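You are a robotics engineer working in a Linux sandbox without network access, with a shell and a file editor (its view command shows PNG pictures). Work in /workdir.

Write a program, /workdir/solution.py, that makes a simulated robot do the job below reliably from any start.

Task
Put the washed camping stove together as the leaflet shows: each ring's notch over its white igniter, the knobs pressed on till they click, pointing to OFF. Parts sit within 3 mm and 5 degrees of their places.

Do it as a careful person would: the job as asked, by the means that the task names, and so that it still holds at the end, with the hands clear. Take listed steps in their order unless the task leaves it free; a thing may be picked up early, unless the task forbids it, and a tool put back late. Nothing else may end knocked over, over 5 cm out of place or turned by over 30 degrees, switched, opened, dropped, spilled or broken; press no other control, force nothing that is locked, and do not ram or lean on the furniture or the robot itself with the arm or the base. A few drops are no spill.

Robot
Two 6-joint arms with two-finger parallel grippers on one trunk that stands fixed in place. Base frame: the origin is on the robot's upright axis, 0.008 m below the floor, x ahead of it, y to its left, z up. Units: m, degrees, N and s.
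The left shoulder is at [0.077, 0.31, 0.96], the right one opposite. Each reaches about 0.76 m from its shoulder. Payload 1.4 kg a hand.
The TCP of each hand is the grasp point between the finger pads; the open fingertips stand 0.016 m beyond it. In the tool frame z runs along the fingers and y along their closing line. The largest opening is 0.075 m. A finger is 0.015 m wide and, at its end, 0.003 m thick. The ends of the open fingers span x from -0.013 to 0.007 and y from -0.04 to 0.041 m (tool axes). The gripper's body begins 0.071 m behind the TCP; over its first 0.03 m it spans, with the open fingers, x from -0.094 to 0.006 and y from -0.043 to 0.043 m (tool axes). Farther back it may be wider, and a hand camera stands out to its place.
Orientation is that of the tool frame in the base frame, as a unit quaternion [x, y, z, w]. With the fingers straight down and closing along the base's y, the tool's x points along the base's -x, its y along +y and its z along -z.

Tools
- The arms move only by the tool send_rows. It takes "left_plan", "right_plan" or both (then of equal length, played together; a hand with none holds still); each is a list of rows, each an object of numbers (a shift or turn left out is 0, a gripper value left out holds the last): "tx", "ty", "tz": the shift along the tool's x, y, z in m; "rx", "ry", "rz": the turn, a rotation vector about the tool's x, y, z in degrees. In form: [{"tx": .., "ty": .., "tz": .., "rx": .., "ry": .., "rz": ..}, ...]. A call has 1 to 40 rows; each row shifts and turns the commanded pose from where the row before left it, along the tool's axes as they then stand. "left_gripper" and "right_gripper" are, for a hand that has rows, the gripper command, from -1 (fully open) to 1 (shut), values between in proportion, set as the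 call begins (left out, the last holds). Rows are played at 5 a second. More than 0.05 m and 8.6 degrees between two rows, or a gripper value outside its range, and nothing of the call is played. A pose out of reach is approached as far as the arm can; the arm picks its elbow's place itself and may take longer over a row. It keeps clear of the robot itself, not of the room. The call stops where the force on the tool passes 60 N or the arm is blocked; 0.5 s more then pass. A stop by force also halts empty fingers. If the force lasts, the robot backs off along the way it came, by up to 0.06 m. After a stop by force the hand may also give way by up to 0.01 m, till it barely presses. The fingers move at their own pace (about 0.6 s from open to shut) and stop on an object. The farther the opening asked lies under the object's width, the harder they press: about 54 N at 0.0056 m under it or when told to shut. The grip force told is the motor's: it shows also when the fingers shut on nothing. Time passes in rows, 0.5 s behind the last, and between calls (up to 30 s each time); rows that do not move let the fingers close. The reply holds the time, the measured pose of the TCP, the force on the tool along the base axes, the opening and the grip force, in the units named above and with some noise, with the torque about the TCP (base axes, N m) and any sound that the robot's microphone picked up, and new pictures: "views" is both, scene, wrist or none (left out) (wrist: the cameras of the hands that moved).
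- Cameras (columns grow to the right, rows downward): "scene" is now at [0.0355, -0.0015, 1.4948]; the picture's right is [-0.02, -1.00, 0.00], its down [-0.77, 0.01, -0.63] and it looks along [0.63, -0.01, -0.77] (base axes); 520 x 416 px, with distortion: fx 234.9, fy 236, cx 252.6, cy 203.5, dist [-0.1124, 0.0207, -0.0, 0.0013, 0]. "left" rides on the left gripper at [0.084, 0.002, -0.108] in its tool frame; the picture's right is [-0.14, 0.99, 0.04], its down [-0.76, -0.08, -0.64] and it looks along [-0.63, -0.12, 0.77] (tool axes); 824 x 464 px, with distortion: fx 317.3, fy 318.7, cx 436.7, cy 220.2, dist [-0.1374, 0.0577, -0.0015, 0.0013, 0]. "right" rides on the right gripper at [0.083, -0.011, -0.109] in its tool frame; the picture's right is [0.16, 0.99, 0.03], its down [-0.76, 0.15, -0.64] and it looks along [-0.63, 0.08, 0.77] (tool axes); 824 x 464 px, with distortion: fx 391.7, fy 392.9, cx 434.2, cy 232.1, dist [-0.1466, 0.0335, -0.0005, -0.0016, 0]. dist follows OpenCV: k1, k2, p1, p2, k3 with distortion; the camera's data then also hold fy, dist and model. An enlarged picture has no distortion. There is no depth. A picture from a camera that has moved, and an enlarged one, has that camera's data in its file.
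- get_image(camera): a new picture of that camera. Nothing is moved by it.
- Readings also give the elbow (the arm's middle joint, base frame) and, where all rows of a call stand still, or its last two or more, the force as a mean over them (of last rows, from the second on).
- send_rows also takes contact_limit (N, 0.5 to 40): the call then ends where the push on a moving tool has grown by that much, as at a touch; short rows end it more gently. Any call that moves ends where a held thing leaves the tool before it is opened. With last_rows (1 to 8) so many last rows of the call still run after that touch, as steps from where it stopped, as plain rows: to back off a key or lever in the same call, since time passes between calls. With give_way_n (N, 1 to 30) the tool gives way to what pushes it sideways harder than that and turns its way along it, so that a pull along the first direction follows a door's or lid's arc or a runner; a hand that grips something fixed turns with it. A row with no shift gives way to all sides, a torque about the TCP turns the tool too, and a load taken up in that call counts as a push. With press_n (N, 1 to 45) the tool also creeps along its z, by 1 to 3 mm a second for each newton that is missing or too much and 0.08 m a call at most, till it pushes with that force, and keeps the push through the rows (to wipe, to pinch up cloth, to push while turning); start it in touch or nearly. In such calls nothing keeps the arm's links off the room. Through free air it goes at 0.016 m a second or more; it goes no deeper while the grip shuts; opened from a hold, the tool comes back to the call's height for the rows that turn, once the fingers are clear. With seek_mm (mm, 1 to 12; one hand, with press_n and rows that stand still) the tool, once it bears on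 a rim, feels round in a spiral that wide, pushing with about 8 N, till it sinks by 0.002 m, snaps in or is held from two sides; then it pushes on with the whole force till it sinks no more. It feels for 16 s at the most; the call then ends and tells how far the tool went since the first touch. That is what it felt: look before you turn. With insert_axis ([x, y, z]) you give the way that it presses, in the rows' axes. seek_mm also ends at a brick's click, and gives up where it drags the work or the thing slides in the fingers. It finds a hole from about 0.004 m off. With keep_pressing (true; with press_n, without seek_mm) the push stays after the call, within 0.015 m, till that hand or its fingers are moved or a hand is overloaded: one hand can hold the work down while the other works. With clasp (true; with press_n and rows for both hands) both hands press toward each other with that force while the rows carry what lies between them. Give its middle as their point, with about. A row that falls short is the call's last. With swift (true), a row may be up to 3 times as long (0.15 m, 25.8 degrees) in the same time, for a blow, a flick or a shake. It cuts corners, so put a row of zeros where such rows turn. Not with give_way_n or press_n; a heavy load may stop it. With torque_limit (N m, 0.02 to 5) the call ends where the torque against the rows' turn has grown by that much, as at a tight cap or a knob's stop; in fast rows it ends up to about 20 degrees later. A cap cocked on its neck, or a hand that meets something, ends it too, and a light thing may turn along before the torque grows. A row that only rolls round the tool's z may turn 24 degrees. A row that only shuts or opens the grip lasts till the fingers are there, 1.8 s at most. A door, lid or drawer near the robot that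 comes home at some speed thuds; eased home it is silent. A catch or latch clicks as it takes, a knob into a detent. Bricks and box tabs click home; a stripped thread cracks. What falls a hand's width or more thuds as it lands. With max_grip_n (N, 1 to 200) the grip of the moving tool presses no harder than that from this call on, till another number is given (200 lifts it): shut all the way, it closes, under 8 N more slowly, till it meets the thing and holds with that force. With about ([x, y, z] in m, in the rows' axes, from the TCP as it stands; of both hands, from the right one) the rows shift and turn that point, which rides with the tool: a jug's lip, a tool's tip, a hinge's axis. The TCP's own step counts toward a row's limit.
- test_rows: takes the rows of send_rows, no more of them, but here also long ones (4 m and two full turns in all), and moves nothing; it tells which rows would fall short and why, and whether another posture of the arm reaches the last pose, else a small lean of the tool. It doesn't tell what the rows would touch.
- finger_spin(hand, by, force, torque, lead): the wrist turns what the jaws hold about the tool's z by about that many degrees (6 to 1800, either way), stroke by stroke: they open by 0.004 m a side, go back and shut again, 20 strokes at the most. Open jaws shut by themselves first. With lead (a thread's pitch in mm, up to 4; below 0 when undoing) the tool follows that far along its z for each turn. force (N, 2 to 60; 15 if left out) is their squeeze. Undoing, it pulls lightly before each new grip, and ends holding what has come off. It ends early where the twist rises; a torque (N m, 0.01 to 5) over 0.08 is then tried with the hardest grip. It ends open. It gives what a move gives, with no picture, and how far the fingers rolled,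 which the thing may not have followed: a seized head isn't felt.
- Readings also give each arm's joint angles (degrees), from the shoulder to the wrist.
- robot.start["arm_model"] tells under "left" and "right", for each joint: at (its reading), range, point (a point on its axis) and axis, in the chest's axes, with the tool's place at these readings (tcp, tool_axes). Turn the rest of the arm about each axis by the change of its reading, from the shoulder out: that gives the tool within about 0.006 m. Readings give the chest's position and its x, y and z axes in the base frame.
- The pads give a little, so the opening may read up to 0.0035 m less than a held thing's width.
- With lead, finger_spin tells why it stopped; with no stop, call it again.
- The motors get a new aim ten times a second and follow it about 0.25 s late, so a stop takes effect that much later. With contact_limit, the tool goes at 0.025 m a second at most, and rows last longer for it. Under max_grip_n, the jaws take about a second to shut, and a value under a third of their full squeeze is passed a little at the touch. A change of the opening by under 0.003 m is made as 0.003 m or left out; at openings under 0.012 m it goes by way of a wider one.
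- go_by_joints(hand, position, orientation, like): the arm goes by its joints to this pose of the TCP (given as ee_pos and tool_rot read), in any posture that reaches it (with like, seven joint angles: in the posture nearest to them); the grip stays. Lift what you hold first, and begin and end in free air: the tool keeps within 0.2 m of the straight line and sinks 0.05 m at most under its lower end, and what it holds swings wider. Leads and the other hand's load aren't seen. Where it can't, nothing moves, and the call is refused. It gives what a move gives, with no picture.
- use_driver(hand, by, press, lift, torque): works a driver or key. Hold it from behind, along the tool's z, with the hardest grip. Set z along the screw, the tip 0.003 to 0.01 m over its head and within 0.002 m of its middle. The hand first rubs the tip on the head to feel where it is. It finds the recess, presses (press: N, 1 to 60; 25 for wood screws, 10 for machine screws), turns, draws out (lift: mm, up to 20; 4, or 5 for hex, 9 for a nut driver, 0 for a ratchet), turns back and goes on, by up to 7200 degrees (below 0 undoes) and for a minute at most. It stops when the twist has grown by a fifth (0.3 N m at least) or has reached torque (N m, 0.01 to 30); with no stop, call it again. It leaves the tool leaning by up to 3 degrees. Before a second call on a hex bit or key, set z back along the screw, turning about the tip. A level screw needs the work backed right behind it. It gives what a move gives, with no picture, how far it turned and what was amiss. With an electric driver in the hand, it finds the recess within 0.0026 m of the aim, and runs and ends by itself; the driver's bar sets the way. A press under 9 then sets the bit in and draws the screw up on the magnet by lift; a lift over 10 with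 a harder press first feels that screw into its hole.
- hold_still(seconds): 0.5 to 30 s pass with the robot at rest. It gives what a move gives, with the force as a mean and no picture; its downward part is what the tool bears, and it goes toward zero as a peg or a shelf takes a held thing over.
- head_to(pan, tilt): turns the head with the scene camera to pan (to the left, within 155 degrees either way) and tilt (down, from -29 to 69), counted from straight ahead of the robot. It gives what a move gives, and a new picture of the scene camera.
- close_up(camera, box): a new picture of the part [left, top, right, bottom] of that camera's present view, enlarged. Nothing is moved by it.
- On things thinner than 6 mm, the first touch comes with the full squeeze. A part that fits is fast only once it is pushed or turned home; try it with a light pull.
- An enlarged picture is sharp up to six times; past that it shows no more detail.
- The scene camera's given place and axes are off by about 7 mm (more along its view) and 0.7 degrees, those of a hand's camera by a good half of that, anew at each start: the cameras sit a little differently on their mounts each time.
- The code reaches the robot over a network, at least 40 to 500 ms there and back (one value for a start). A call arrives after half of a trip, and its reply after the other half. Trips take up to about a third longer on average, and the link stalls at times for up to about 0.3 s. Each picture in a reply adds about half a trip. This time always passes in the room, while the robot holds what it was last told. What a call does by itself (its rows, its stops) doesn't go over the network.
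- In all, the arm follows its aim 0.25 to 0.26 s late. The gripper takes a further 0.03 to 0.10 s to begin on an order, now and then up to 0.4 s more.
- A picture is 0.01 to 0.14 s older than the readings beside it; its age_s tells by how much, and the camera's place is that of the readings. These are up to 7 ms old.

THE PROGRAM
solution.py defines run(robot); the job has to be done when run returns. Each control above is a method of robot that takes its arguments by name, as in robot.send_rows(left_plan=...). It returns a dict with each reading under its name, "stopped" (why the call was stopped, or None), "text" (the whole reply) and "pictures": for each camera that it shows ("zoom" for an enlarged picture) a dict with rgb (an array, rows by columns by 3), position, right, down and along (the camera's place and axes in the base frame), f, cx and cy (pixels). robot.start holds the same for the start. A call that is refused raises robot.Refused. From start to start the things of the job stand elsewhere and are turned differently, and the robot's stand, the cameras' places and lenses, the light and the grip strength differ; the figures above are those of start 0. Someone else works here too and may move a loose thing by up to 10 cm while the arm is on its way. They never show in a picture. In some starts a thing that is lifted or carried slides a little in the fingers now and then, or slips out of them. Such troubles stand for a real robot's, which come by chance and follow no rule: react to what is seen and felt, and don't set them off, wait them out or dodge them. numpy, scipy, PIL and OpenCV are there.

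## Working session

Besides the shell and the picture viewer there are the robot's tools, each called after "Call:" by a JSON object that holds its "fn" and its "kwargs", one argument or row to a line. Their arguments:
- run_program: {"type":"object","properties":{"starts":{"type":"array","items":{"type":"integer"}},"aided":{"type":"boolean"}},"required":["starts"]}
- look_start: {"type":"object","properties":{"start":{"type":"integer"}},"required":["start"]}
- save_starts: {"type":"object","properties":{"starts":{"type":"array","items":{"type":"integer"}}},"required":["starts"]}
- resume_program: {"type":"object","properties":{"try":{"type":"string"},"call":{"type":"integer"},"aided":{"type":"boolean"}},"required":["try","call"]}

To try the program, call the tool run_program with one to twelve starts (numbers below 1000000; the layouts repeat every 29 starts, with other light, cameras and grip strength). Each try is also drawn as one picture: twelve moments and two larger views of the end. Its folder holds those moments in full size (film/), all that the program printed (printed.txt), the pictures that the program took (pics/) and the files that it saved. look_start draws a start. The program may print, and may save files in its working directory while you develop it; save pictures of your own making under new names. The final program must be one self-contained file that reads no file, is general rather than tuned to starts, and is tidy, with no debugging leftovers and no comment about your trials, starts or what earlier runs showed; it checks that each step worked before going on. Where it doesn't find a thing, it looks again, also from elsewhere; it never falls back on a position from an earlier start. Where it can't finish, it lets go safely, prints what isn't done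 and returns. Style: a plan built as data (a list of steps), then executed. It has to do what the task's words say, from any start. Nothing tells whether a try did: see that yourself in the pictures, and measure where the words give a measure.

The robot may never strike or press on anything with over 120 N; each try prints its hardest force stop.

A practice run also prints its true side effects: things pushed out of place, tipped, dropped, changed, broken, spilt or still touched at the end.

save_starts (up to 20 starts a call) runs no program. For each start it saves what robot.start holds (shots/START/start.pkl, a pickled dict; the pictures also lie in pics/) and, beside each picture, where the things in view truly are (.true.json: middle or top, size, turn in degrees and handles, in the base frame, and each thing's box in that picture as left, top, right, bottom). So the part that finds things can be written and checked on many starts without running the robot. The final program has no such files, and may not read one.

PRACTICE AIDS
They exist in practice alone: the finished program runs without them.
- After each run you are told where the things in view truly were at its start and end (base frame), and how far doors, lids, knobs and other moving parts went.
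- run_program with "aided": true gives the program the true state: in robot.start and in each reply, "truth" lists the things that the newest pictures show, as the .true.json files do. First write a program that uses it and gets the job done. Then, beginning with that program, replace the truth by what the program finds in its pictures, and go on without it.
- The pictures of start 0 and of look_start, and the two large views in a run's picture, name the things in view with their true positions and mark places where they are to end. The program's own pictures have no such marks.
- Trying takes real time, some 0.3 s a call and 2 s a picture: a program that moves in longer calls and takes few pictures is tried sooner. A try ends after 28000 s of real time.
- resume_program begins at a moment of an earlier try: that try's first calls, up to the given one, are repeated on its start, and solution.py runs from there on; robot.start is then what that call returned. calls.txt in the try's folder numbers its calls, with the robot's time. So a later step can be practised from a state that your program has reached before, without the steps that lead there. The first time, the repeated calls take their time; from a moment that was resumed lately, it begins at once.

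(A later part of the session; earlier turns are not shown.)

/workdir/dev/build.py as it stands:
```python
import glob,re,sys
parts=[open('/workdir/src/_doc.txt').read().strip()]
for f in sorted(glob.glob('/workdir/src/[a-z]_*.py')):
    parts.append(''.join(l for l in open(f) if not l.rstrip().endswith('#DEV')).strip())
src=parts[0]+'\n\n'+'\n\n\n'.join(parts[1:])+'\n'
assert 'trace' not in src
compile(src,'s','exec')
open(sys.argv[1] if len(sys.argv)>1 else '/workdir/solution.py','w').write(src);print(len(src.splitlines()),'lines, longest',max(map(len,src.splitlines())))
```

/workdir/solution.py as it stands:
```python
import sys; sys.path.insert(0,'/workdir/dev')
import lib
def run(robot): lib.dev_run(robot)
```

Call:
{"fn": "run_program", "kwargs": {
  "starts": [513,514,515,516,517,518,519,520,521,522,523,524],
  "aided": true
}}

```text
start 513: the program ran to its end; ended at 1025 s after 829 calls; force stops 0; side effects: none; picture: runs/082_start513/film.png
truly, at the start (base frame, m): medium burner ring middle [0.349, -0.444, 0.762], turned -10.0 degrees; medium burner cap middle [0.274, -0.281, 0.755], turned 24.0 degrees; pan support middle [0.503, 0.373, 0.772], turned -167.0 degrees; small burner ring middle [0.354, -0.381, 0.762], turned 16.0 degrees; small burner cap middle [0.38, 0.207, 0.755], turned -146.0 degrees; pan support middle [0.75, 0.405, 0.772], turned 170.0 degrees; large burner ring middle [0.498, -0.471, 0.762], turned 175.0 degrees; large burner cap middle [0.349, -0.084, 0.755], turned -116.0 degrees; pan support middle [0.626, -0.399, 0.772], turned -77.0 degrees; stove knob middle [0.626, 0.324, 0.762], turned -44.0 degrees; stove knob middle [0.383, 0.129, 0.762], turned -37.0 degrees; stove knob middle [0.522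, -0.312, 0.762], turned 15.0 degrees; camping stove middle [0.561, -0.012, 0.788], turned -101.0 degrees
truly, at the end (base frame, m): medium burner ring middle [0.616, 0.142, 0.818], turned -101.0 degrees; medium burner cap middle [0.615, 0.142, 0.831], turned 88.0 degrees; pan support middle [0.584, -0.016, 0.827], turned 169.0 degrees; small burner ring middle [0.585, -0.017, 0.818], turned -100.0 degrees; small burner cap middle [0.586, -0.017, 0.831], turned 158.0 degrees; pan support middle [0.616, 0.142, 0.827], turned 169.0 degrees; large burner ring middle [0.553, -0.175, 0.818], turned -101.0 degrees; large burner cap middle [0.552, -0.175, 0.831], turned -82.0 degrees; pan support middle [0.553, -0.175, 0.827], turned -101.0 degrees; stove knob middle [0.493, 0.167, 0.825], turned -102.0 degrees; stove knob middle [0.462, 0.008, 0.825], turned -101.0 degrees; stove knob middle [0.431, -0.151, 0.825], turned -101.0 degrees
The stove is put together.
cpu 101

start 514: the program ran to its end; ended at 1296 s after 918 calls; force stops 0; side effects: none; picture: runs/082_start514/film.png
truly, at the start (base frame, m): medium burner ring middle [0.546, -0.283, 0.746], turned -63.0 degrees; medium burner cap middle [0.488, 0.142, 0.738], turned 80.0 degrees; pan support middle [0.589, 0.425, 0.756], turned 106.0 degrees; small burner ring middle [0.46, -0.36, 0.746], turned 149.0 degrees; small burner cap middle [0.493, -0.209, 0.738], turned 11.0 degrees; pan support middle [0.802, 0.351, 0.756], turned 1.0 degrees; large burner ring middle [0.495, 0.267, 0.746], turned 143.0 degrees; large burner cap middle [0.468, -0.034, 0.738], turned -96.0 degrees; pan support middle [0.707, -0.465, 0.756], turned 0.0 degrees; stove knob middle [0.513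, 0.079, 0.746], turned 114.0 degrees; stove knob middle [0.678, -0.332, 0.746], turned 102.0 degrees; stove knob middle [0.503, -0.103, 0.746], turned 155.0 degrees
truly, at the end (base frame, m): medium burner ring middle [0.695, 0.181, 0.803], turned -96.0 degrees; medium burner cap middle [0.694, 0.181, 0.815], turned 104.0 degrees; pan support middle [0.696, 0.181, 0.811], turned 84.0 degrees; small burner ring middle [0.677, 0.02, 0.803], turned -96.0 degrees; small burner cap middle [0.677, 0.02, 0.815], turned 29.0 degrees; pan support middle [0.679, 0.02, 0.811], turned -6.0 degrees; large burner ring middle [0.66, -0.143, 0.803], turned -97.0 degrees; large burner cap middle [0.66, -0.143, 0.815], turned -56.0 degrees; pan support middle [0.661, -0.142, 0.811], turned -6.0 degrees; stove knob middle [0.57, 0.195, 0.809], turned -96.0 degrees; stove knob middle [0.535, -0.129, 0.809], turned -96.0 degrees; stove knob middle [0.552, 0.033, 0.809], turned -97.0 degrees
The stove is put together.
cpu 88

start 515: the program ran to its end; ended at 937 s after 729 calls; force stops 0; side effects: none; picture: runs/082_start515/film.png
truly, at the start (base frame, m): medium burner ring middle [0.527, -0.231, 0.749], turned 158.0 degrees; medium burner cap middle [0.465, -0.192, 0.742], turned -13.0 degrees; pan support middle [0.477, 0.554, 0.758], turned -121.0 degrees; small burner ring middle [0.423, -0.29, 0.749], turned -80.0 degrees; small burner cap middle [0.368, 0.279, 0.742], turned -48.0 degrees; pan support middle [0.682, 0.576, 0.758], turned 31.0 degrees; large burner ring middle [0.386, 0.026, 0.749], turned -22.0 degrees; large burner cap middle [0.362, 0.091, 0.742], turned -78.0 degrees; pan support middle [0.644, -0.258, 0.758], turned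 -112.0 degrees; stove knob middle [0.423, -0.068, 0.749], turned -124.0 degrees; stove knob middle [0.379, 0.188, 0.749], turned 157.0 degrees; stove knob middle [0.373, 0.372, 0.749], turned -130.0 degrees; camping stove middle [0.566, 0.131, 0.772], turned -79.0 degrees
truly, at the end (base frame, m): medium burner ring middle [0.561, 0.276, 0.799], turned -79.0 degrees; medium burner cap middle [0.562, 0.275, 0.81], turned 57.0 degrees; pan support middle [0.56, 0.276, 0.806], turned -169.0 degrees; small burner ring middle [0.588, 0.135, 0.799], turned -79.0 degrees; small burner cap middle [0.587, 0.134, 0.81], turned -98.0 degrees; pan support middle [0.588, 0.135, 0.806], turned 10.0 degrees; large burner ring middle [0.613, -0.006, 0.799], turned -81.0 degrees; large burner cap middle [0.612, -0.007, 0.81], turned -68.0 degrees; pan support middle [0.614, -0.007, 0.806], turned -79.0 degrees; stove knob middle [0.505, -0.027, 0.805], turned -79.0 degrees; stove knob middle [0.478, 0.114, 0.805], turned -79.0 degrees; stove knob middle [0.452, 0.255, 0.805], turned -79.0 degrees
The stove is put together.
cpu 66

start 516: the program ran to its end; ended at 975 s after 793 calls; force stops 0; side effects: none; picture: runs/082_start516/film.png
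truly, at the start (base frame, m): medium burner ring middle [0.304, -0.355, 0.758], turned 155.0 degrees; medium burner cap middle [0.398, -0.032, 0.752], turned 25.0 degrees; pan support middle [0.471, 0.325, 0.767], turned 18.0 degrees; small burner ring middle [0.331, -0.173, 0.758], turned -131.0 degrees; small burner cap middle [0.383, -0.319, 0.752], turned -173.0 degrees; pan support middle [0.71, 0.239, 0.767], turned -73.0 degrees; large burner ring middle [0.552, -0.381, 0.758], turned -114.0 degrees; large burner cap middle [0.392, 0.114, 0.752], turned 60.0 degrees; pan support middle [0.669, -0.412, 0.767], turned -16.0 degrees; stove knob middle [0.392, 0.227, 0.758], turned -4.0 degrees; stove knob middle [0.553, 0.183, 0.758], turned -110.0 degrees; stove knob middle [0.373, -0.423, 0.758], turned -164.0 degrees; camping stove middle [0.575, -0.081, 0.781], turned -99.0 degrees
truly, at the end (base frame, m): medium burner cap middle [0.619, 0.06, 0.82], turned 1.0 degrees; pan support middle [0.618, 0.059, 0.816], turned -9.0 degrees; small burner cap middle [0.596, -0.084, 0.82], turned 147.0 degrees; pan support middle [0.597, -0.084, 0.816], turned -99.0 degrees; large burner ring middle [0.573, -0.227, 0.809], turned -99.0 degrees; large burner cap middle [0.572, -0.228, 0.82], turned 18.0 degrees; pan support middle [0.573, -0.228, 0.816], turned -9.0 degrees; stove knob middle [0.508, 0.077, 0.814], turned -101.0 degrees; stove knob middle [0.485, -0.066, 0.814], turned -99.0 degrees; stove knob middle [0.462, -0.21, 0.814], turned -98.0 degrees
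The stove is put together.
cpu 70

start 517: the program ran to its end; ended at 930 s after 736 calls; force stops 0; side effects: none; picture: runs/082_start517/film.png
truly, at the start (base frame, m): medium burner ring middle [0.531, -0.237, 0.749], turned -111.0 degrees; medium burner cap middle [0.336, -0.176, 0.742], turned 67.0 degrees; pan support middle [0.501, 0.496, 0.759], turned -2.0 degrees; small burner ring middle [0.428, -0.263, 0.749], turned -163.0 degrees; small burner cap middle [0.435, 0.372, 0.742], turned -92.0 degrees; pan support middle [0.702, 0.391, 0.759], turned 83.0 degrees; large burner ring middle [0.312, -0.266, 0.749], turned -28.0 degrees; large burner cap middle [0.388, -0.012, 0.742], turned 16.0 degrees; pan support middle [0.645, -0.393, 0.759], turned 66.0 degrees; stove knob middle [0.398, 0.223, 0.749], turned -1.0 degrees; stove knob middle [0.401, 0.063, 0.749], turned -140.0 degrees; stove knob middle [0.709, -0.255, 0.749], turned 140.0 degrees; camping stove middle [0.591, 0.055, 0.775], turned -99.0 degrees
truly, at the end (base frame, m): medium burner ring middle [0.641, 0.209, 0.805], turned -100.0 degrees; medium burner cap middle [0.642, 0.209, 0.817], turned 118.0 degrees; pan support middle [0.639, 0.208, 0.813], turned -9.0 degrees; small burner ring middle [0.615, 0.05, 0.805], turned -99.0 degrees; small burner cap middle [0.615, 0.049, 0.817], turned 169.0 degrees; pan support middle [0.614, 0.052, 0.813], turned 81.0 degrees; large burner ring middle [0.59, -0.107, 0.805], turned -99.0 degrees; large burner cap middle [0.589, -0.107, 0.817], turned 37.0 degrees; pan support middle [0.589, -0.107, 0.813], turned 81.0 degrees; stove knob middle [0.518, 0.229, 0.811], turned -100.0 degrees; stove knob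 middle [0.492, 0.071, 0.811], turned -100.0 degrees; stove knob middle [0.466, -0.088, 0.811], turned -100.0 degrees
The stove is put together.
cpu 81

start 518: the program ran to its end; ended at 1033 s after 790 calls; force stops 0; side effects: none; picture: runs/082_start518/film.png
truly, at the start (base frame, m): medium burner ring middle [0.304, 0.278, 0.751], turned 107.0 degrees; medium burner cap middle [0.371, -0.15, 0.744], turned 135.0 degrees; pan support middle [0.385, 0.615, 0.761], turned 179.0 degrees; small burner ring middle [0.347, -0.003, 0.751], turned 39.0 degrees; small burner cap middle [0.3, 0.374, 0.744], turned -79.0 degrees; pan support middle [0.639, 0.578, 0.761], turned 98.0 degrees; large burner ring middle [0.439, -0.302, 0.751], turned 88.0 degrees; large burner cap middle [0.328, 0.081, 0.744], turned -45.0 degrees; pan support middle [0.648, -0.144, 0.761], turned -27.0 degrees; stove knob middle [0.298, 0.434, 0.751], turned 113.0 degrees; stove knob middle [0.319, -0.109, 0.751], turned 71.0 degrees; stove knob middle [0.457, -0.081, 0.751], turned 104.0 degrees; camping stove middle [0.529, 0.23, 0.776], turned -86.0 degrees
truly, at the end (base frame, m): medium burner ring middle [0.541, 0.39, 0.806], turned -86.0 degrees; medium burner cap middle [0.542, 0.39, 0.818], turned -161.0 degrees; pan support middle [0.542, 0.391, 0.814], turned 94.0 degrees; small burner ring middle [0.552, 0.232, 0.806], turned -86.0 degrees; small burner cap middle [0.552, 0.232, 0.818], turned -16.0 degrees; pan support middle [0.552, 0.232, 0.814], turned 94.0 degrees; large burner ring middle [0.563, 0.073, 0.806], turned -86.0 degrees; large burner cap middle [0.564, 0.073, 0.818], turned -102.0 degrees; pan support middle [0.564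, 0.074, 0.814], turned 4.0 degrees; stove knob middle [0.419, 0.382, 0.812], turned -86.0 degrees; stove knob middle [0.441, 0.065, 0.812], turned -86.0 degrees; stove knob middle [0.43, 0.223, 0.812], turned -86.0 degrees
The stove is put together.
cpu 77

start 519: the program ran to its end; ended at 1171 s after 963 calls; force stops 0; side effects: none; picture: runs/082_start519/film.png
truly, at the start (base frame, m): medium burner ring middle [0.421, 0.028, 0.744], turned 84.0 degrees; medium burner cap middle [0.582, -0.278, 0.737], turned 3.0 degrees; pan support middle [0.412, 0.574, 0.754], turned 164.0 degrees; small burner ring middle [0.441, -0.036, 0.744], turned 79.0 degrees; small burner cap middle [0.405, 0.325, 0.737], turned -161.0 degrees; pan support middle [0.641, 0.615, 0.754], turned -14.0 degrees; large burner ring middle [0.458, -0.171, 0.744], turned 75.0 degrees; large burner cap middle [0.429, 0.119, 0.737], turned -91.0 degrees; pan support middle [0.762, -0.124, 0.754], turned 106.0 degrees; stove knob middle [0.409, 0.38, 0.744], turned -117.0 degrees; stove knob middle [0.447, 0.227, 0.744], turned 169.0 degrees; stove knob middle [0.569, -0.154, 0.744], turned 88.0 degrees; camping stove middle [0.63, 0.214, 0.769], turned -85.0 degrees
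truly, at the end (base frame, m): medium burner ring middle [0.639, 0.37, 0.798], turned -85.0 degrees; medium burner cap middle [0.639, 0.369, 0.81], turned 69.0 degrees; pan support middle [0.653, 0.216, 0.806], turned -175.0 degrees; small burner ring middle [0.653, 0.217, 0.798], turned -85.0 degrees; small burner cap middle [0.653, 0.216, 0.81], turned 115.0 degrees; pan support middle [0.639, 0.37, 0.806], turned 5.0 degrees; large burner ring middle [0.667, 0.062, 0.798], turned -83.0 degrees; large burner cap middle [0.667, 0.062, 0.81], turned -128.0 degrees; pan support middle [0.667, 0.061, 0.806], turned 95.0 degrees; stove knob middle [0.519, 0.359, 0.805], turned -85.0 degrees; stove knob middle [0.533, 0.205, 0.805], turned -85.0 degrees; stove knob middle [0.548, 0.051, 0.805], turned -85.0 degrees
The stove is put together.
cpu 100

start 520: the program ran to its end; ended at 1045 s after 840 calls; force stops 0; side effects: none; picture: runs/082_start520/film.png
truly, at the start (base frame, m): medium burner ring middle [0.35, -0.303, 0.748], turned 166.0 degrees; medium burner cap middle [0.361, 0.129, 0.741], turned -45.0 degrees; pan support middle [0.521, 0.48, 0.759], turned -1.0 degrees; small burner ring middle [0.313, -0.395, 0.748], turned -106.0 degrees; small burner cap middle [0.6, -0.355, 0.741], turned 27.0 degrees; pan support middle [0.689, 0.311, 0.759], turned -38.0 degrees; large burner ring middle [0.323, -0.208, 0.748], turned -157.0 degrees; large burner cap middle [0.402, 0.204, 0.741], turned -104.0 degrees; pan support middle [0.638, -0.47, 0.759], turned 174.0 degrees; stove knob middle [0.515, 0.304, 0.748], turned 63.0 degrees; stove knob middle [0.33, -0.067, 0.748], turned -180.0 degrees; stove knob middle [0.507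, -0.35, 0.748], turned 21.0 degrees; camping stove middle [0.557, -0.039, 0.774], turned -102.0 degrees
truly, at the end (base frame, m): medium burner ring middle [0.616, 0.115, 0.805], turned -104.0 degrees; medium burner cap middle [0.617, 0.115, 0.818], turned -90.0 degrees; pan support middle [0.615, 0.115, 0.813], turned -13.0 degrees; small burner ring middle [0.58, -0.045, 0.805], turned -102.0 degrees; small burner cap middle [0.579, -0.045, 0.818], turned -16.0 degrees; pan support middle [0.581, -0.044, 0.813], turned -12.0 degrees; large burner ring middle [0.546, -0.204, 0.805], turned -102.0 degrees; large burner cap middle [0.547, -0.204, 0.818], turned -148.0 degrees; pan support middle [0.545, -0.205, 0.813], turned 168.0 degrees; stove knob middle [0.492, 0.142, 0.812], turned -103.0 degrees; stove knob middle [0.457, -0.018, 0.812], turned -103.0 degrees; stove knob middle [0.422, -0.177, 0.812], turned -102.0 degrees
The stove is put together.
cpu 102

start 521: the program ran to its end; ended at 845 s after 737 calls; force stops 0; side effects: none; picture: runs/082_start521/film.png
truly, at the start (base frame, m): medium burner ring middle [0.35, 0.153, 0.748], turned 146.0 degrees; medium burner cap middle [0.333, -0.001, 0.741], turned -151.0 degrees; pan support middle [0.449, 0.521, 0.758], turned 115.0 degrees; small burner ring middle [0.484, -0.212, 0.748], turned -57.0 degrees; small burner cap middle [0.34, 0.251, 0.741], turned -87.0 degrees; pan support middle [0.644, 0.476, 0.758], turned -31.0 degrees; large burner ring middle [0.514, -0.373, 0.748], turned -21.0 degrees; large burner cap middle [0.373, -0.145, 0.741], turned -57.0 degrees; pan support middle [0.651, -0.335, 0.758], turned 172.0 degrees; stove knob middle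 [0.525, 0.412, 0.748], turned 180.0 degrees; stove knob middle [0.335, 0.069, 0.748], turned -149.0 degrees; stove knob middle [0.355, -0.374, 0.748], turned -34.0 degrees; camping stove middle [0.56, 0.071, 0.774], turned -88.0 degrees
truly, at the end (base frame, m): medium burner ring middle [0.578, 0.229, 0.803], turned -89.0 degrees; medium burner cap middle [0.576, 0.229, 0.815], turned -164.0 degrees; pan support middle [0.577, 0.229, 0.811], turned 92.0 degrees; small burner ring middle [0.583, 0.072, 0.803], turned -88.0 degrees; small burner cap middle [0.582, 0.072, 0.815], turned -25.0 degrees; pan support middle [0.583, 0.071, 0.811], turned 2.0 degrees; large burner ring middle [0.588, -0.085, 0.803], turned -88.0 degrees; large burner cap middle [0.589, -0.085, 0.815], turned -10.0 degrees; pan support middle [0.588, -0.085, 0.811], turned -178.0 degrees; stove knob middle [0.456, 0.225, 0.809], turned -88.0 degrees; stove knob middle [0.461, 0.068, 0.809], turned -88.0 degrees; stove knob middle [0.466, -0.089, 0.809], turned -87.0 degrees
The stove is put together.
cpu 67

start 522: the program ran to its end; ended at 1421 s after 901 calls; force stops 0; side effects: none; picture: runs/082_start522/film.png
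truly, at the start (base frame, m): medium burner ring middle [0.492, 0.27, 0.76], turned -93.0 degrees; medium burner cap middle [0.449, 0.019, 0.753], turned -111.0 degrees; pan support middle [0.608, 0.555, 0.769], turned -28.0 degrees; small burner ring middle [0.549, -0.299, 0.76], turned -165.0 degrees; small burner cap middle [0.405, -0.358, 0.753], turned 18.0 degrees; pan support middle [0.744, 0.464, 0.769], turned 139.0 degrees; large burner ring middle [0.487, -0.423, 0.76], turned 15.0 degrees; large burner cap middle [0.452, 0.11, 0.753], turned -72.0 degrees; pan support middle [0.696, -0.331, 0.769], turned 121.0 degrees; stove knob middle [0.492, 0.177, 0.76], turned 113.0 degrees; stove knob middle [0.391, -0.196, 0.76], turned -54.0 degrees; stove knob middle [0.42, -0.095, 0.76], turned -20.0 degrees; camping stove middle [0.653, 0.065, 0.784], turned -98.0 degrees
truly, at the end (base frame, m): medium burner ring middle [0.696, 0.21, 0.812], turned -98.0 degrees; medium burner cap middle [0.696, 0.21, 0.823], turned -119.0 degrees; pan support middle [0.696, 0.209, 0.82], turned -98.0 degrees; small burner ring middle [0.675, 0.062, 0.812], turned -97.0 degrees; small burner cap middle [0.675, 0.062, 0.823], turned 100.0 degrees; pan support middle [0.676, 0.061, 0.82], turned 82.0 degrees; large burner ring middle [0.654, -0.087, 0.812], turned -99.0 degrees; large burner cap middle [0.655, -0.086, 0.823], turned -95.0 degrees; pan support middle [0.654, -0.087, 0.82], turned 82.0 degrees; stove knob middle [0.581, 0.226, 0.818], turned -99.0 degrees; stove knob middle [0.54, -0.07, 0.818], turned -98.0 degrees; stove knob middle [0.561, 0.078, 0.818], turned -99.0 degrees
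The stove is put together.
cpu 94

start 523: the program ran to its end; ended at 859 s after 771 calls; force stops 0; side effects: none; picture: runs/082_start523/film.png
truly, at the start (base frame, m): medium burner ring middle [0.354, -0.348, 0.753], turned 162.0 degrees; medium burner cap middle [0.458, 0.187, 0.746], turned 78.0 degrees; pan support middle [0.596, 0.345, 0.763], turned 107.0 degrees; small burner ring middle [0.473, 0.428, 0.753], turned 25.0 degrees; small burner cap middle [0.422, -0.095, 0.746], turned -74.0 degrees; pan support middle [0.798, 0.283, 0.763], turned 94.0 degrees; large burner ring middle [0.355, -0.263, 0.753], turned 169.0 degrees; large burner cap middle [0.542, -0.463, 0.746], turned -27.0 degrees; pan support middle [0.677, -0.412, 0.763], turned 172.0 degrees; stove knob middle [0.423, 0.133, 0.753], turned -176.0 degrees; stove knob middle [0.449, -0.323, 0.753], turned -75.0 degrees; stove knob middle [0.414, 0.048, 0.753], turned 91.0 degrees; camping stove middle [0.615, -0.021, 0.778], turned -101.0 degrees
truly, at the end (base frame, m): medium burner ring middle [0.668, 0.126, 0.806], turned -101.0 degrees; medium burner cap middle [0.668, 0.126, 0.818], turned 22.0 degrees; pan support middle [0.668, 0.126, 0.814], turned 79.0 degrees; small burner ring middle [0.637, -0.026, 0.806], turned -101.0 degrees; small burner cap middle [0.637, -0.026, 0.818], turned -25.0 degrees; pan support middle [0.637, -0.026, 0.814], turned 78.0 degrees; large burner ring middle [0.608, -0.177, 0.806], turned -101.0 degrees; large burner cap middle [0.608, -0.178, 0.818], turned 22.0 degrees; pan support middle [0.608, -0.177, 0.814], turned 169.0 degrees; stove knob middle [0.55, 0.149, 0.813], turned -101.0 degrees; stove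 knob middle [0.49, -0.154, 0.813], turned -101.0 degrees; stove knob middle [0.52, -0.002, 0.813], turned -101.0 degrees
The stove is put together.
cpu 70

start 524: the program ran to its end; ended at 1023 s after 847 calls; force stops 0; side effects: none; picture: runs/082_start524/film.png
truly, at the start (base frame, m): medium burner ring middle [0.414, -0.066, 0.745], turned 67.0 degrees; medium burner cap middle [0.393, 0.188, 0.737], turned 2.0 degrees; pan support middle [0.442, 0.634, 0.756], turned -179.0 degrees; small burner ring middle [0.429, -0.163, 0.745], turned 171.0 degrees; small burner cap middle [0.458, -0.312, 0.737], turned 43.0 degrees; pan support middle [0.66, 0.648, 0.756], turned 26.0 degrees; large burner ring middle [0.521, -0.162, 0.745], turned 20.0 degrees; large burner cap middle [0.397, 0.304, 0.737], turned -139.0 degrees; pan support middle [0.695, -0.118, 0.756], turned -71.0 degrees; stove knob middle [0.434, 0.499, 0.745], turned -21.0 degrees; stove knob middle [0.409, 0.09, 0.745], turned -85.0 degrees; stove knob middle [0.652, -0.249, 0.745], turned 137.0 degrees; camping stove middle [0.608, 0.206, 0.772], turned -87.0 degrees
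truly, at the end (base frame, m): medium burner ring middle [0.624, 0.374, 0.803], turned -87.0 degrees; medium burner cap middle [0.625, 0.374, 0.816], turned -40.0 degrees; pan support middle [0.633, 0.206, 0.812], turned -177.0 degrees; small burner ring middle [0.633, 0.207, 0.803], turned -86.0 degrees; small burner cap middle [0.634, 0.207, 0.816], turned 136.0 degrees; pan support middle [0.624, 0.375, 0.812], turned 3.0 degrees; large burner ring middle [0.641, 0.04, 0.803], turned -87.0 degrees; large burner cap middle [0.64, 0.041, 0.816], turned 134.0 degrees; pan support middle [0.641, 0.039, 0.812], turned -87.0 degrees; stove knob middle [0.494, 0.367, 0.81], turned -87.0 degrees; stove knob middle [0.503, 0.2, 0.81], turned -86.0 degrees; stove knob middle [0.512, 0.033, 0.81], turned -86.0 degrees
The stove is put together.
cpu 83
```

```bash
cd /workdir; cat dev/ev.sh; for d in runs/082_*; do echo $d $(grep -c " leg " $d/trace.txt) legs; grep -E "SETBACK" $d/trace.txt | cut -c1-140; done
```

```text
#!/bin/bash
for d in /workdir/runs/$1*; do echo "== $(basename $d)"; grep -E "^[0-9]+ (SETBACK|missing \[.+\]|  : .* tilt ([0-9]{2,3}|[0-9]+/[0-9]{2,3})|turn .* -?[3-9]\.[0-9]*$|seated.*False|Trace)" $d/trace.txt | sed -E 's/truth-est//;s/; the commanded.*//;s/ +/ /g;s/SETBACK //;s/ None//;s/ yaw [-0-9.]+//;s/stopped in row [0-9]+ \(\w+ hand\)//' | awk '{k=substr($0,index($0," "),28)} s[k]++<3' | cut -c1-${2:-110} | head -${3:-30}; done
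runs/082_start513 18 legs
383 SETBACK the small cap is not where it was
598 SETBACK the left arm stopped in row 4 (left hand): the held thing left the tool; the commanded pose is now the measured one
runs/082_start514 18 legs
runs/082_start515 14 legs
runs/082_start516 14 legs
580 SETBACK the right arm stopped in row 8 (right hand): the held thing left the tool; the commanded pose is now the measured one
runs/082_start517 14 legs
runs/082_start518 16 legs
runs/082_start519 20 legs
386 SETBACK the large cap is not where it was
887 SETBACK the left arm stopped in row 8 (left hand): the held thing left the tool; the commanded pose is now the measured one
runs/082_start520 18 legs
428 SETBACK the left arm stopped in row 4 (left hand): the held thing left the tool; the commanded pose is now the measured one
743 SETBACK the knob is not where it was
runs/082_start521 12 legs
runs/082_start522 18 legs
runs/082_start523 14 legs
runs/082_start524 16 legs
```

Call:
{"fn": "run_program", "kwargs": {
  "starts": [525,526,527,528,529,530,531,532,533,534,535,536],
  "aided": true
}}

```text
start 525: the program ran to its end; ended at 921 s after 830 calls; force stops 0; side effects: none; picture: runs/083_start525/film.png
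truly, at the start (base frame, m): medium burner ring middle [0.496, 0.154, 0.744], turned -15.0 degrees; medium burner cap middle [0.449, 0.216, 0.737], turned 50.0 degrees; pan support middle [0.459, 0.54, 0.755], turned -141.0 degrees; small burner ring middle [0.67, -0.283, 0.744], turned 129.0 degrees; small burner cap middle [0.514, 0.049, 0.737], turned -139.0 degrees; pan support middle [0.659, 0.593, 0.755], turned -80.0 degrees; large burner ring middle [0.535, -0.146, 0.744], turned -57.0 degrees; large burner cap middle [0.494, -0.033, 0.737], turned -71.0 degrees; pan support middle [0.738, -0.108, 0.755], turned 65.0 degrees; stove knob middle [0.442, 0.322, 0.744], turned -29.0 degrees; stove knob middle [0.628, -0.219, 0.744], turned 53.0 degrees; stove knob middle [0.46, 0.062, 0.744], turned 136.0 degrees
truly, at the end (base frame, m): medium burner ring middle [0.651, 0.374, 0.801], turned -82.0 degrees; medium burner cap middle [0.652, 0.374, 0.814], turned 13.0 degrees; pan support middle [0.675, 0.213, 0.81], turned -172.0 degrees; small burner ring middle [0.675, 0.213, 0.801], turned -81.0 degrees; small burner cap middle [0.674, 0.213, 0.814], turned -143.0 degrees; pan support middle [0.651, 0.374, 0.81], turned -82.0 degrees; large burner ring middle [0.699, 0.051, 0.801], turned -81.0 degrees; large burner cap middle [0.699, 0.052, 0.814], turned -77.0 degrees; pan support middle [0.699, 0.05, 0.81], turned 9.0 degrees; stove knob middle [0.525, 0.355, 0.808], turned -82.0 degrees; stove knob middle [0.574, 0.032, 0.808], turned -82.0 degrees; stove knob middle [0.549, 0.193, 0.808], turned -82.0 degrees
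The stove is put together.
cpu 86

start 526: the program ran to its end; ended at 945 s after 801 calls; force stops 0; side effects: none; picture: runs/083_start526/film.png
truly, at the start (base frame, m): medium burner ring middle [0.334, -0.265, 0.754], turned 37.0 degrees; medium burner cap middle [0.51, 0.167, 0.747], turned 154.0 degrees; pan support middle [0.56, 0.371, 0.764], turned -86.0 degrees; small burner ring middle [0.541, -0.566, 0.754], turned 174.0 degrees; small burner cap middle [0.395, -0.367, 0.747], turned -106.0 degrees; pan support middle [0.727, 0.279, 0.764], turned -175.0 degrees; large burner ring middle [0.409, -0.57, 0.754], turned -110.0 degrees; large burner cap middle [0.448, 0.023, 0.747], turned -166.0 degrees; pan support middle [0.547, -0.441, 0.764], turned 171.0 degrees; stove knob middle [0.586, 0.202, 0.754], turned -48.0 degrees; stove knob middle [0.515, 0.225, 0.754], turned -34.0 degrees; stove knob middle [0.392, -0.19, 0.754], turned -18.0 degrees
truly, at the end (base frame, m): medium burner cap middle [0.678, 0.05, 0.819], turned 95.0 degrees; pan support middle [0.679, 0.049, 0.815], turned -104.0 degrees; small burner ring middle [0.642, -0.101, 0.807], turned -107.0 degrees; small burner cap middle [0.642, -0.101, 0.819], turned -14.0 degrees; pan support middle [0.642, -0.101, 0.815], turned 166.0 degrees; large burner ring middle [0.606, -0.249, 0.807], turned -104.0 degrees; large burner cap middle [0.606, -0.249, 0.819], turned 165.0 degrees; pan support middle [0.606, -0.248, 0.815], turned 166.0 degrees; stove knob middle [0.527, -0.072, 0.813], turned -104.0 degrees; stove knob middle [0.564, 0.077, 0.813], turned -104.0 degrees; stove knob middle [0.491, -0.22, 0.813], turned -104.0 degrees
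The stove is put together.
cpu 89

start 527: the program ran to its end; ended at 914 s after 751 calls; force stops 0; side effects: none; picture: runs/083_start527/film.png
truly, at the start (base frame, m): medium burner ring middle [0.535, -0.291, 0.754], turned 179.0 degrees; medium burner cap middle [0.352, 0.496, 0.746], turned -176.0 degrees; pan support middle [0.5, 0.655, 0.764], turned 12.0 degrees; small burner ring middle [0.405, 0.064, 0.754], turned -39.0 degrees; small burner cap middle [0.41, -0.002, 0.746], turned 77.0 degrees; pan support middle [0.663, 0.691, 0.764], turned -166.0 degrees; large burner ring middle [0.462, -0.155, 0.754], turned 1.0 degrees; large burner cap middle [0.411, 0.179, 0.746], turned 142.0 degrees; pan support middle [0.709, -0.172, 0.764], turned -6.0 degrees; stove knob middle [0.514, 0.525, 0.754], turned -23.0 degrees; stove knob middle [0.368, 0.391, 0.754], turned -2.0 degrees; stove knob middle [0.446, -0.067, 0.754], turned -168.0 degrees; camping stove middle [0.596, 0.221, 0.781], turned -76.0 degrees
truly, at the end (base frame, m): medium burner ring middle [0.581, 0.389, 0.812], turned -76.0 degrees; medium burner cap middle [0.581, 0.389, 0.825], turned -132.0 degrees; pan support middle [0.579, 0.39, 0.821], turned 14.0 degrees; small burner ring middle [0.62, 0.228, 0.812], turned -76.0 degrees; small burner cap middle [0.62, 0.228, 0.825], turned 76.0 degrees; pan support middle [0.62, 0.228, 0.821], turned -166.0 degrees; large burner ring middle [0.66, 0.065, 0.812], turned -76.0 degrees; large burner cap middle [0.66, 0.065, 0.825], turned 81.0 degrees; pan support middle [0.661, 0.064, 0.821], turned 14.0 degrees; stove knob middle [0.454, 0.358, 0.819], turned -76.0 degrees; stove knob middle [0.495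, 0.196, 0.819], turned -76.0 degrees; stove knob middle [0.535, 0.033, 0.819], turned -76.0 degrees
The stove is put together.
cpu 89

start 528: the program ran to its end; ended at 978 s after 828 calls; force stops 0; side effects: none; picture: runs/083_start528/film.png
truly, at the start (base frame, m): medium burner ring middle [0.499, -0.262, 0.744], turned -81.0 degrees; medium burner cap middle [0.425, -0.378, 0.736], turned -94.0 degrees; pan support middle [0.524, 0.483, 0.754], turned -157.0 degrees; small burner ring middle [0.41, -0.138, 0.744], turned 130.0 degrees; small burner cap middle [0.39, 0.023, 0.736], turned 71.0 degrees; pan support middle [0.784, 0.384, 0.754], turned -102.0 degrees; large burner ring middle [0.395, -0.295, 0.744], turned 0.0 degrees; large burner cap middle [0.431, 0.27, 0.736], turned -15.0 degrees; pan support middle [0.744, -0.294, 0.754], turned 8.0 degrees; stove knob middle [0.438, 0.334, 0.744], turned -29.0 degrees; stove knob middle [0.453, 0.197, 0.744], turned -163.0 degrees; stove knob middle [0.335, -0.398, 0.744], turned 133.0 degrees; camping stove middle [0.62, 0.063, 0.77], turned -100.0 degrees
truly, at the end (base frame, m): medium burner ring middle [0.672, 0.218, 0.8], turned -99.0 degrees; medium burner cap middle [0.672, 0.218, 0.812], turned 48.0 degrees; pan support middle [0.67, 0.218, 0.808], turned 170.0 degrees; small burner ring middle [0.643, 0.059, 0.8], turned -100.0 degrees; small burner cap middle [0.642, 0.059, 0.812], turned 33.0 degrees; pan support middle [0.644, 0.058, 0.808], turned -100.0 degrees; large burner ring middle [0.616, -0.1, 0.8], turned -100.0 degrees; large burner cap middle [0.616, -0.099, 0.812], turned -55.0 degrees; pan support middle [0.616, -0.1, 0.808], turned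 -10.0 degrees; stove knob middle [0.548, 0.239, 0.806], turned -100.0 degrees; stove knob middle [0.52, 0.08, 0.806], turned -100.0 degrees; stove knob middle [0.493, -0.079, 0.806], turned -99.0 degrees
The stove is put together.
cpu 94

start 529: the program ran to its end; ended at 1005 s after 758 calls; force stops 0; side effects: none; picture: runs/083_start529/film.png
truly, at the start (base frame, m): medium burner ring middle [0.474, -0.177, 0.744], turned -82.0 degrees; medium burner cap middle [0.393, 0.1, 0.736], turned -90.0 degrees; pan support middle [0.44, 0.554, 0.754], turned -70.0 degrees; small burner ring middle [0.341, 0.378, 0.744], turned -124.0 degrees; small burner cap middle [0.438, -0.091, 0.736], turned -174.0 degrees; pan support middle [0.614, 0.503, 0.754], turned -18.0 degrees; large burner ring middle [0.356, 0.198, 0.744], turned 22.0 degrees; large burner cap middle [0.352, 0.295, 0.736], turned -99.0 degrees; pan support middle [0.712, -0.181, 0.754], turned 128.0 degrees; stove knob middle [0.414, -0.152, 0.744], turned -111.0 degrees; stove knob middle [0.54, -0.381, 0.744], turned 143.0 degrees; stove knob middle [0.397, -0.001, 0.744], turned 37.0 degrees; camping stove middle [0.593, 0.154, 0.77], turned -82.0 degrees
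truly, at the end (base frame, m): medium burner ring middle [0.594, 0.321, 0.801], turned -82.0 degrees; medium burner cap middle [0.594, 0.321, 0.814], turned -112.0 degrees; pan support middle [0.594, 0.321, 0.81], turned -82.0 degrees; small burner ring middle [0.618, 0.157, 0.801], turned -82.0 degrees; small burner cap middle [0.618, 0.157, 0.814], turned -166.0 degrees; pan support middle [0.617, 0.157, 0.81], turned 8.0 degrees; large burner ring middle [0.641, -0.006, 0.801], turned -82.0 degrees; large burner cap middle [0.642, -0.006, 0.814], turned -136.0 degrees; pan support middle [0.642, -0.006, 0.81], turned 98.0 degrees; stove knob middle [0.49, 0.139, 0.808], turned -82.0 degrees; stove knob middle [0.514, -0.025, 0.808], turned -81.0 degrees; stove knob middle [0.467, 0.303, 0.808], turned -82.0 degrees
The stove is put together.
cpu 93

start 530: the program ran to its end; ended at 944 s after 742 calls; force stops 0; side effects: none; picture: runs/083_start530/film.png
truly, at the start (base frame, m): medium burner ring middle [0.392, -0.31, 0.756], turned -7.0 degrees; medium burner cap middle [0.335, 0.024, 0.749], turned 51.0 degrees; pan support middle [0.401, 0.562, 0.766], turned -145.0 degrees; small burner ring middle [0.47, 0.366, 0.756], turned 153.0 degrees; small burner cap middle [0.329, 0.249, 0.749], turned -80.0 degrees; pan support middle [0.7, 0.46, 0.766], turned -174.0 degrees; large burner ring middle [0.412, -0.414, 0.756], turned -152.0 degrees; large burner cap middle [0.334, -0.088, 0.749], turned 163.0 degrees; pan support middle [0.605, -0.354, 0.766], turned -50.0 degrees; stove knob middle [0.327, -0.19, 0.756], turned 163.0 degrees; stove knob middle [0.315, 0.117, 0.756], turned -86.0 degrees; stove knob middle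 [0.472, -0.191, 0.756], turned -91.0 degrees; camping stove middle [0.544, 0.087, 0.781], turned -89.0 degrees
truly, at the end (base frame, m): medium burner ring middle [0.564, 0.242, 0.81], turned -89.0 degrees; medium burner cap middle [0.564, 0.243, 0.822], turned 52.0 degrees; pan support middle [0.564, 0.242, 0.818], turned -179.0 degrees; small burner ring middle [0.568, 0.087, 0.81], turned -89.0 degrees; small burner cap middle [0.568, 0.087, 0.822], turned -19.0 degrees; pan support middle [0.567, 0.088, 0.818], turned -179.0 degrees; large burner ring middle [0.569, -0.067, 0.81], turned -89.0 degrees; large burner cap middle [0.57, -0.068, 0.822], turned -136.0 degrees; pan support middle [0.568, -0.067, 0.818], turned 1.0 degrees; stove knob middle [0.447, 0.086, 0.816], turned -89.0 degrees; stove knob middle [0.445, 0.24, 0.816], turned -89.0 degrees; stove knob middle [0.45, -0.069, 0.816], turned -89.0 degrees
The stove is put together.
cpu 74

start 531: the program ran to its end; ended at 1136 s after 786 calls; force stops 0; side effects: none; picture: runs/083_start531/film.png
truly, at the start (base frame, m): medium burner ring middle [0.503, -0.19, 0.75], turned 76.0 degrees; medium burner cap middle [0.364, 0.411, 0.742], turned 4.0 degrees; pan support middle [0.372, 0.567, 0.761], turned -100.0 degrees; small burner ring middle [0.356, 0.168, 0.75], turned 1.0 degrees; small burner cap middle [0.345, 0.057, 0.742], turned -85.0 degrees; pan support middle [0.563, 0.546, 0.761], turned -6.0 degrees; large burner ring middle [0.391, -0.294, 0.75], turned 80.0 degrees; large burner cap middle [0.36, -0.079, 0.742], turned -40.0 degrees; pan support middle [0.702, -0.235, 0.761], turned 4.0 degrees; stove knob middle [0.335, 0.274, 0.75],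 turned -77.0 degrees; stove knob middle [0.408, -0.368, 0.75], turned -147.0 degrees; stove knob middle [0.567, -0.276, 0.75], turned 141.0 degrees; camping stove middle [0.57, 0.141, 0.777], turned -85.0 degrees
truly, at the end (base frame, m): medium burner ring middle [0.58, 0.309, 0.808], turned -84.0 degrees; medium burner cap middle [0.579, 0.309, 0.821], turned 53.0 degrees; pan support middle [0.58, 0.309, 0.817], turned -175.0 degrees; small burner ring middle [0.595, 0.143, 0.808], turned -85.0 degrees; small burner cap middle [0.595, 0.143, 0.821], turned 10.0 degrees; pan support middle [0.594, 0.144, 0.817], turned 5.0 degrees; large burner ring middle [0.609, -0.023, 0.808], turned -85.0 degrees; large burner cap middle [0.608, -0.023, 0.821], turned 10.0 degrees; pan support middle [0.609, -0.022, 0.817], turned 5.0 degrees; stove knob middle [0.452, 0.299, 0.815], turned -85.0 degrees; stove knob middle [0.481, -0.034, 0.815], turned -85.0 degrees; stove knob middle [0.466, 0.133, 0.815], turned -85.0 degrees
The stove is put together.
cpu 83

start 532: the program ran to its end; ended at 962 s after 788 calls; force stops 0; side effects: none; picture: runs/083_start532/film.png
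truly, at the start (base frame, m): medium burner ring middle [0.495, -0.082, 0.748], turned -131.0 degrees; medium burner cap middle [0.339, 0.215, 0.741], turned -85.0 degrees; pan support middle [0.33, 0.616, 0.758], turned 146.0 degrees; small burner ring middle [0.409, 0.051, 0.748], turned 2.0 degrees; small burner cap middle [0.423, -0.027, 0.741], turned -6.0 degrees; pan support middle [0.544, 0.631, 0.758], turned -87.0 degrees; large burner ring middle [0.283, 0.465, 0.748], turned 89.0 degrees; large burner cap middle [0.331, 0.38, 0.741], turned 9.0 degrees; pan support middle [0.742, -0.056, 0.758], turned 62.0 degrees; stove knob middle [0.619, -0.191, 0.748], turned 58.0 degrees; stove knob middle [0.338, 0.278, 0.748], turned -137.0 degrees; stove knob middle [0.629, 0.008, 0.748], turned 45.0 degrees; camping stove middle [0.554, 0.297, 0.772], turned -79.0 degrees
truly, at the end (base frame, m): medium burner ring middle [0.546, 0.448, 0.8], turned -81.0 degrees; medium burner cap middle [0.545, 0.447, 0.812], turned -134.0 degrees; pan support middle [0.545, 0.448, 0.808], turned 102.0 degrees; small burner ring middle [0.576, 0.302, 0.8], turned -78.0 degrees; small burner cap middle [0.575, 0.302, 0.812], turned 20.0 degrees; pan support middle [0.576, 0.302, 0.808], turned -79.0 degrees; large burner ring middle [0.606, 0.155, 0.8], turned -79.0 degrees; large burner cap middle [0.607, 0.155, 0.812], turned -100.0 degrees; pan support middle [0.605, 0.154, 0.808], turned 101.0 degrees; stove knob middle [0.492, 0.131, 0.806], turned -79.0 degrees; stove knob middle [0.432, 0.425, 0.806], turned -79.0 degrees; stove knob middle [0.462, 0.278, 0.806], turned -79.0 degrees
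The stove is put together.
cpu 89

start 533: the program ran to its end; ended at 942 s after 821 calls; force stops 0; side effects: none; picture: runs/083_start533/film.png
truly, at the start (base frame, m): medium burner ring middle [0.339, -0.281, 0.756], turned 146.0 degrees; medium burner cap middle [0.368, -0.132, 0.748], turned 100.0 degrees; pan support middle [0.475, 0.317, 0.767], turned -15.0 degrees; small burner ring middle [0.464, -0.395, 0.756], turned -72.0 degrees; small burner cap middle [0.421, 0.128, 0.748], turned -163.0 degrees; pan support middle [0.749, 0.28, 0.767], turned -16.0 degrees; large burner ring middle [0.52, 0.466, 0.756], turned 158.0 degrees; large burner cap middle [0.348, -0.385, 0.748], turned -100.0 degrees; pan support middle [0.62, -0.426, 0.767], turned 117.0 degrees; stove knob middle [0.43, -0.342, 0.756], turned -61.0 degrees; stove knob middle [0.351, -0.033, 0.756], turned -121.0 degrees; stove knob middle [0.366, -0.559, 0.756], turned 6.0 degrees; camping stove middle [0.578, -0.047, 0.783], turned -98.0 degrees
truly, at the end (base frame, m): medium burner ring middle [0.626, 0.116, 0.814], turned -98.0 degrees; medium burner cap middle [0.626, 0.116, 0.827], turned 137.0 degrees; pan support middle [0.602, -0.05, 0.823], turned -98.0 degrees; small burner ring middle [0.604, -0.05, 0.814], turned -98.0 degrees; small burner cap middle [0.604, -0.049, 0.827], turned -140.0 degrees; pan support middle [0.625, 0.116, 0.823], turned -8.0 degrees; large burner ring middle [0.579, -0.216, 0.814], turned -98.0 degrees; large burner cap middle [0.58, -0.216, 0.827], turned -153.0 degrees; pan support middle [0.579, -0.216, 0.823], turned 82.0 degrees; stove knob middle [0.474, -0.032, 0.821], turned -98.0 degrees; stove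 knob middle [0.497, 0.134, 0.821], turned -98.0 degrees; stove knob middle [0.451, -0.198, 0.821], turned -98.0 degrees
The stove is put together.
cpu 77

start 534: the program ran to its end; ended at 1006 s after 731 calls; force stops 0; side effects: none; picture: runs/083_start534/film.png
truly, at the start (base frame, m): medium burner ring middle [0.352, -0.06, 0.75], turned -8.0 degrees; medium burner cap middle [0.395, 0.139, 0.742], turned 39.0 degrees; pan support middle [0.486, 0.449, 0.761], turned -4.0 degrees; small burner ring middle [0.379, -0.203, 0.75], turned 74.0 degrees; small burner cap middle [0.353, -0.149, 0.742], turned -112.0 degrees; pan support middle [0.723, 0.455, 0.761], turned 92.0 degrees; large burner ring middle [0.431, -0.374, 0.75], turned 111.0 degrees; large burner cap middle [0.369, 0.045, 0.742], turned -83.0 degrees; pan support middle [0.585, -0.271, 0.761], turned -107.0 degrees; stove knob middle [0.607, 0.39, 0.75], turned -101.0 degrees; stove knob middle [0.325, 0.199, 0.75], turned 141.0 degrees; stove knob middle [0.43, -0.255, 0.75], turned 129.0 degrees; camping stove middle [0.579, 0.076, 0.777], turned -93.0 degrees
truly, at the end (base frame, m): medium burner ring middle [0.613, 0.242, 0.808], turned -94.0 degrees; medium burner cap middle [0.613, 0.242, 0.821], turned 35.0 degrees; pan support middle [0.603, 0.075, 0.817], turned -3.0 degrees; small burner ring middle [0.603, 0.075, 0.808], turned -93.0 degrees; small burner cap middle [0.603, 0.075, 0.821], turned -86.0 degrees; pan support middle [0.613, 0.241, 0.817], turned 87.0 degrees; large burner ring middle [0.595, -0.092, 0.808], turned -93.0 degrees; large burner cap middle [0.595, -0.092, 0.821], turned -56.0 degrees; pan support middle [0.595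, -0.091, 0.817], turned -93.0 degrees; stove knob middle [0.483, 0.249, 0.815], turned -93.0 degrees; stove knob middle [0.474, 0.082, 0.815], turned -94.0 degrees; stove knob middle [0.465, -0.085, 0.815], turned -93.0 degrees
The stove is put together.
cpu 89

start 535: the program ran to its end; ended at 1024 s after 756 calls; force stops 0; side effects: none; picture: runs/083_start535/film.png
truly, at the start (base frame, m): medium burner ring middle [0.369, -0.491, 0.758], turned 129.0 degrees; medium burner cap middle [0.385, -0.012, 0.75], turned -85.0 degrees; pan support middle [0.499, 0.402, 0.768], turned -15.0 degrees; small burner ring middle [0.45, 0.285, 0.758], turned -32.0 degrees; small burner cap middle [0.343, -0.152, 0.75], turned 154.0 degrees; pan support middle [0.771, 0.398, 0.768], turned -76.0 degrees; large burner ring middle [0.417, -0.318, 0.758], turned -119.0 degrees; large burner cap middle [0.437, 0.206, 0.75], turned -108.0 degrees; pan support middle [0.623, -0.319, 0.768], turned -129.0 degrees; stove knob middle [0.476, -0.384, 0.758], turned 173.0 degrees; stove knob middle [0.411, 0.056, 0.758], turned -156.0 degrees; stove knob middle [0.357, -0.249, 0.758], turned -84.0 degrees; camping stove middle [0.605, 0.036, 0.784], turned -95.0 degrees
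truly, at the end (base frame, m): medium burner ring middle [0.645, 0.195, 0.814], turned -96.0 degrees; medium burner cap middle [0.646, 0.195, 0.827], turned -91.0 degrees; pan support middle [0.629, 0.033, 0.822], turned -95.0 degrees; small burner ring middle [0.63, 0.034, 0.814], turned -95.0 degrees; small burner cap middle [0.63, 0.033, 0.827], turned -152.0 degrees; pan support middle [0.645, 0.195, 0.822], turned -96.0 degrees; large burner ring middle [0.613, -0.127, 0.814], turned -95.0 degrees; large burner cap middle [0.613, -0.127, 0.827], turned -128.0 degrees; pan support middle [0.614, -0.128, 0.822], turned -96.0 degrees; stove knob middle [0.489, -0.115, 0.821], turned -95.0 degrees; stove knob middle [0.52, 0.207, 0.821], turned -96.0 degrees; stove knob middle [0.504, 0.046, 0.821], turned -95.0 degrees
The stove is put together.
cpu 74

start 536: the program ran to its end; ended at 893 s after 806 calls; force stops 0; side effects: none; picture: runs/083_start536/film.png
truly, at the start (base frame, m): medium burner ring middle [0.395, -0.05, 0.745], turned 134.0 degrees; medium burner cap middle [0.373, 0.027, 0.739], turned -62.0 degrees; pan support middle [0.391, 0.493, 0.755], turned 11.0 degrees; small burner ring middle [0.631, -0.379, 0.745], turned 0.0 degrees; small burner cap middle [0.343, 0.218, 0.739], turned -158.0 degrees; pan support middle [0.612, 0.599, 0.755], turned 162.0 degrees; large burner ring middle [0.517, -0.199, 0.745], turned 45.0 degrees; large burner cap middle [0.563, -0.314, 0.739], turned -106.0 degrees; pan support middle [0.698, -0.269, 0.755], turned 5.0 degrees; stove knob middle [0.295, 0.359, 0.745], turned -73.0 degrees; stove knob middle [0.354, 0.128, 0.745], turned 133.0 degrees; stove knob middle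 [0.455, -0.198, 0.745], turned 169.0 degrees; camping stove middle [0.555, 0.146, 0.77], turned -81.0 degrees
truly, at the end (base frame, m): medium burner ring middle [0.555, 0.299, 0.798], turned -81.0 degrees; medium burner cap middle [0.554, 0.299, 0.81], turned -54.0 degrees; pan support middle [0.577, 0.15, 0.806], turned 8.0 degrees; small burner ring middle [0.577, 0.15, 0.798], turned -81.0 degrees; small burner cap middle [0.577, 0.15, 0.81], turned 120.0 degrees; pan support middle [0.554, 0.298, 0.806], turned 99.0 degrees; large burner ring middle [0.599, 0.0, 0.798], turned -82.0 degrees; large burner cap middle [0.598, 0.0, 0.81], turned -52.0 degrees; pan support middle [0.6, 0.002, 0.806], turned 9.0 degrees; stove knob middle [0.439, 0.282, 0.804], turned -82.0 degrees; stove knob middle [0.462, 0.132, 0.804], turned -82.0 degrees; stove knob middle [0.484, -0.017, 0.804], turned -81.0 degrees
The stove is put together.
cpu 80
```

```bash
cd /workdir; dev/ev.sh 083 120 8; echo; grep -E " turn " runs/083_start526/trace.txt | head; python dev/build.py; wc -l solution.py; grep -nE "truth|open\(|pickle|trace|DEV" solution.py; awk '{ if (length($0)>m) m=length($0) } END {print m}' solution.py; python -c "import solution"; python -m pyflakes solution.py 2>/dev/null | head
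```

```text
== 083_start525
== 083_start526
463 the support is not where it was
487 the left arm : the held thing left the tool
596 turn small ring -3.052
== 083_start527
== 083_start528
== 083_start529
59 the small ring is not where it was
== 083_start530
260 the small cap is not where it was
== 083_start531
== 083_start532
== 083_start533
327 the medium cap is not where it was
== 083_start534
== 083_start535
453 the right arm : the held thing left the tool
== 083_start536
433 the support is not where it was

302 turn small ring -2.632
353 turn large ring -0.009386
407 turn medium ring -0.6467
454 turn large ring 0.1008
538 turn medium ring -0.7589
596 turn small ring -3.052
2221 lines, longest 126
2221 solution.py
126
```

```bash
cd /workdir; cp solution.py dev/final_084.py; rm -rf dev/src_084; cp -r src dev/src_084; md5sum solution.py; head -40 solution.py
```

```text
eed9eb08f2bbba972f901b8682269589  solution.py
"""Puts a camping stove together: burner rings, caps, pan supports and knobs, in the leaflet's order.

Things are found by laying edge models of them on the cameras' pictures. The stove doubles as the
landmark against which each arm's errors are learnt. PLAN, at the end, lists the steps; run()
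keeps taking the first one that the latest look at the table shows as not done.
"""

import contextlib
import copy
import functools
import itertools
import re
from dataclasses import dataclass, field, replace

import cv2
import numpy as np
from scipy.ndimage import maximum_filter1d, median_filter, uniform_filter1d
from scipy.signal import correlate
from scipy.spatial import ConvexHull
from scipy.spatial.transform import Rotation

MM = 0.001
DEG = np.pi / 180
UP = np.array([0.0, 0.0, 1.0])
inv = np.linalg.inv
norm = np.linalg.norm


# ---------------------------------------------------------------- geometry

def rotation(vectors):
    vectors = np.array(vectors, float)
    return Rotation.from_rotvec(vectors.reshape(-1, 3)).as_matrix().reshape(*vectors.shape, 3)


def rotation_vector(matrix):
    return Rotation.from_matrix(matrix[:3, :3]).as_rotvec()


def frame(axes=np.eye(3), origin=(0, 0, 0)):
```

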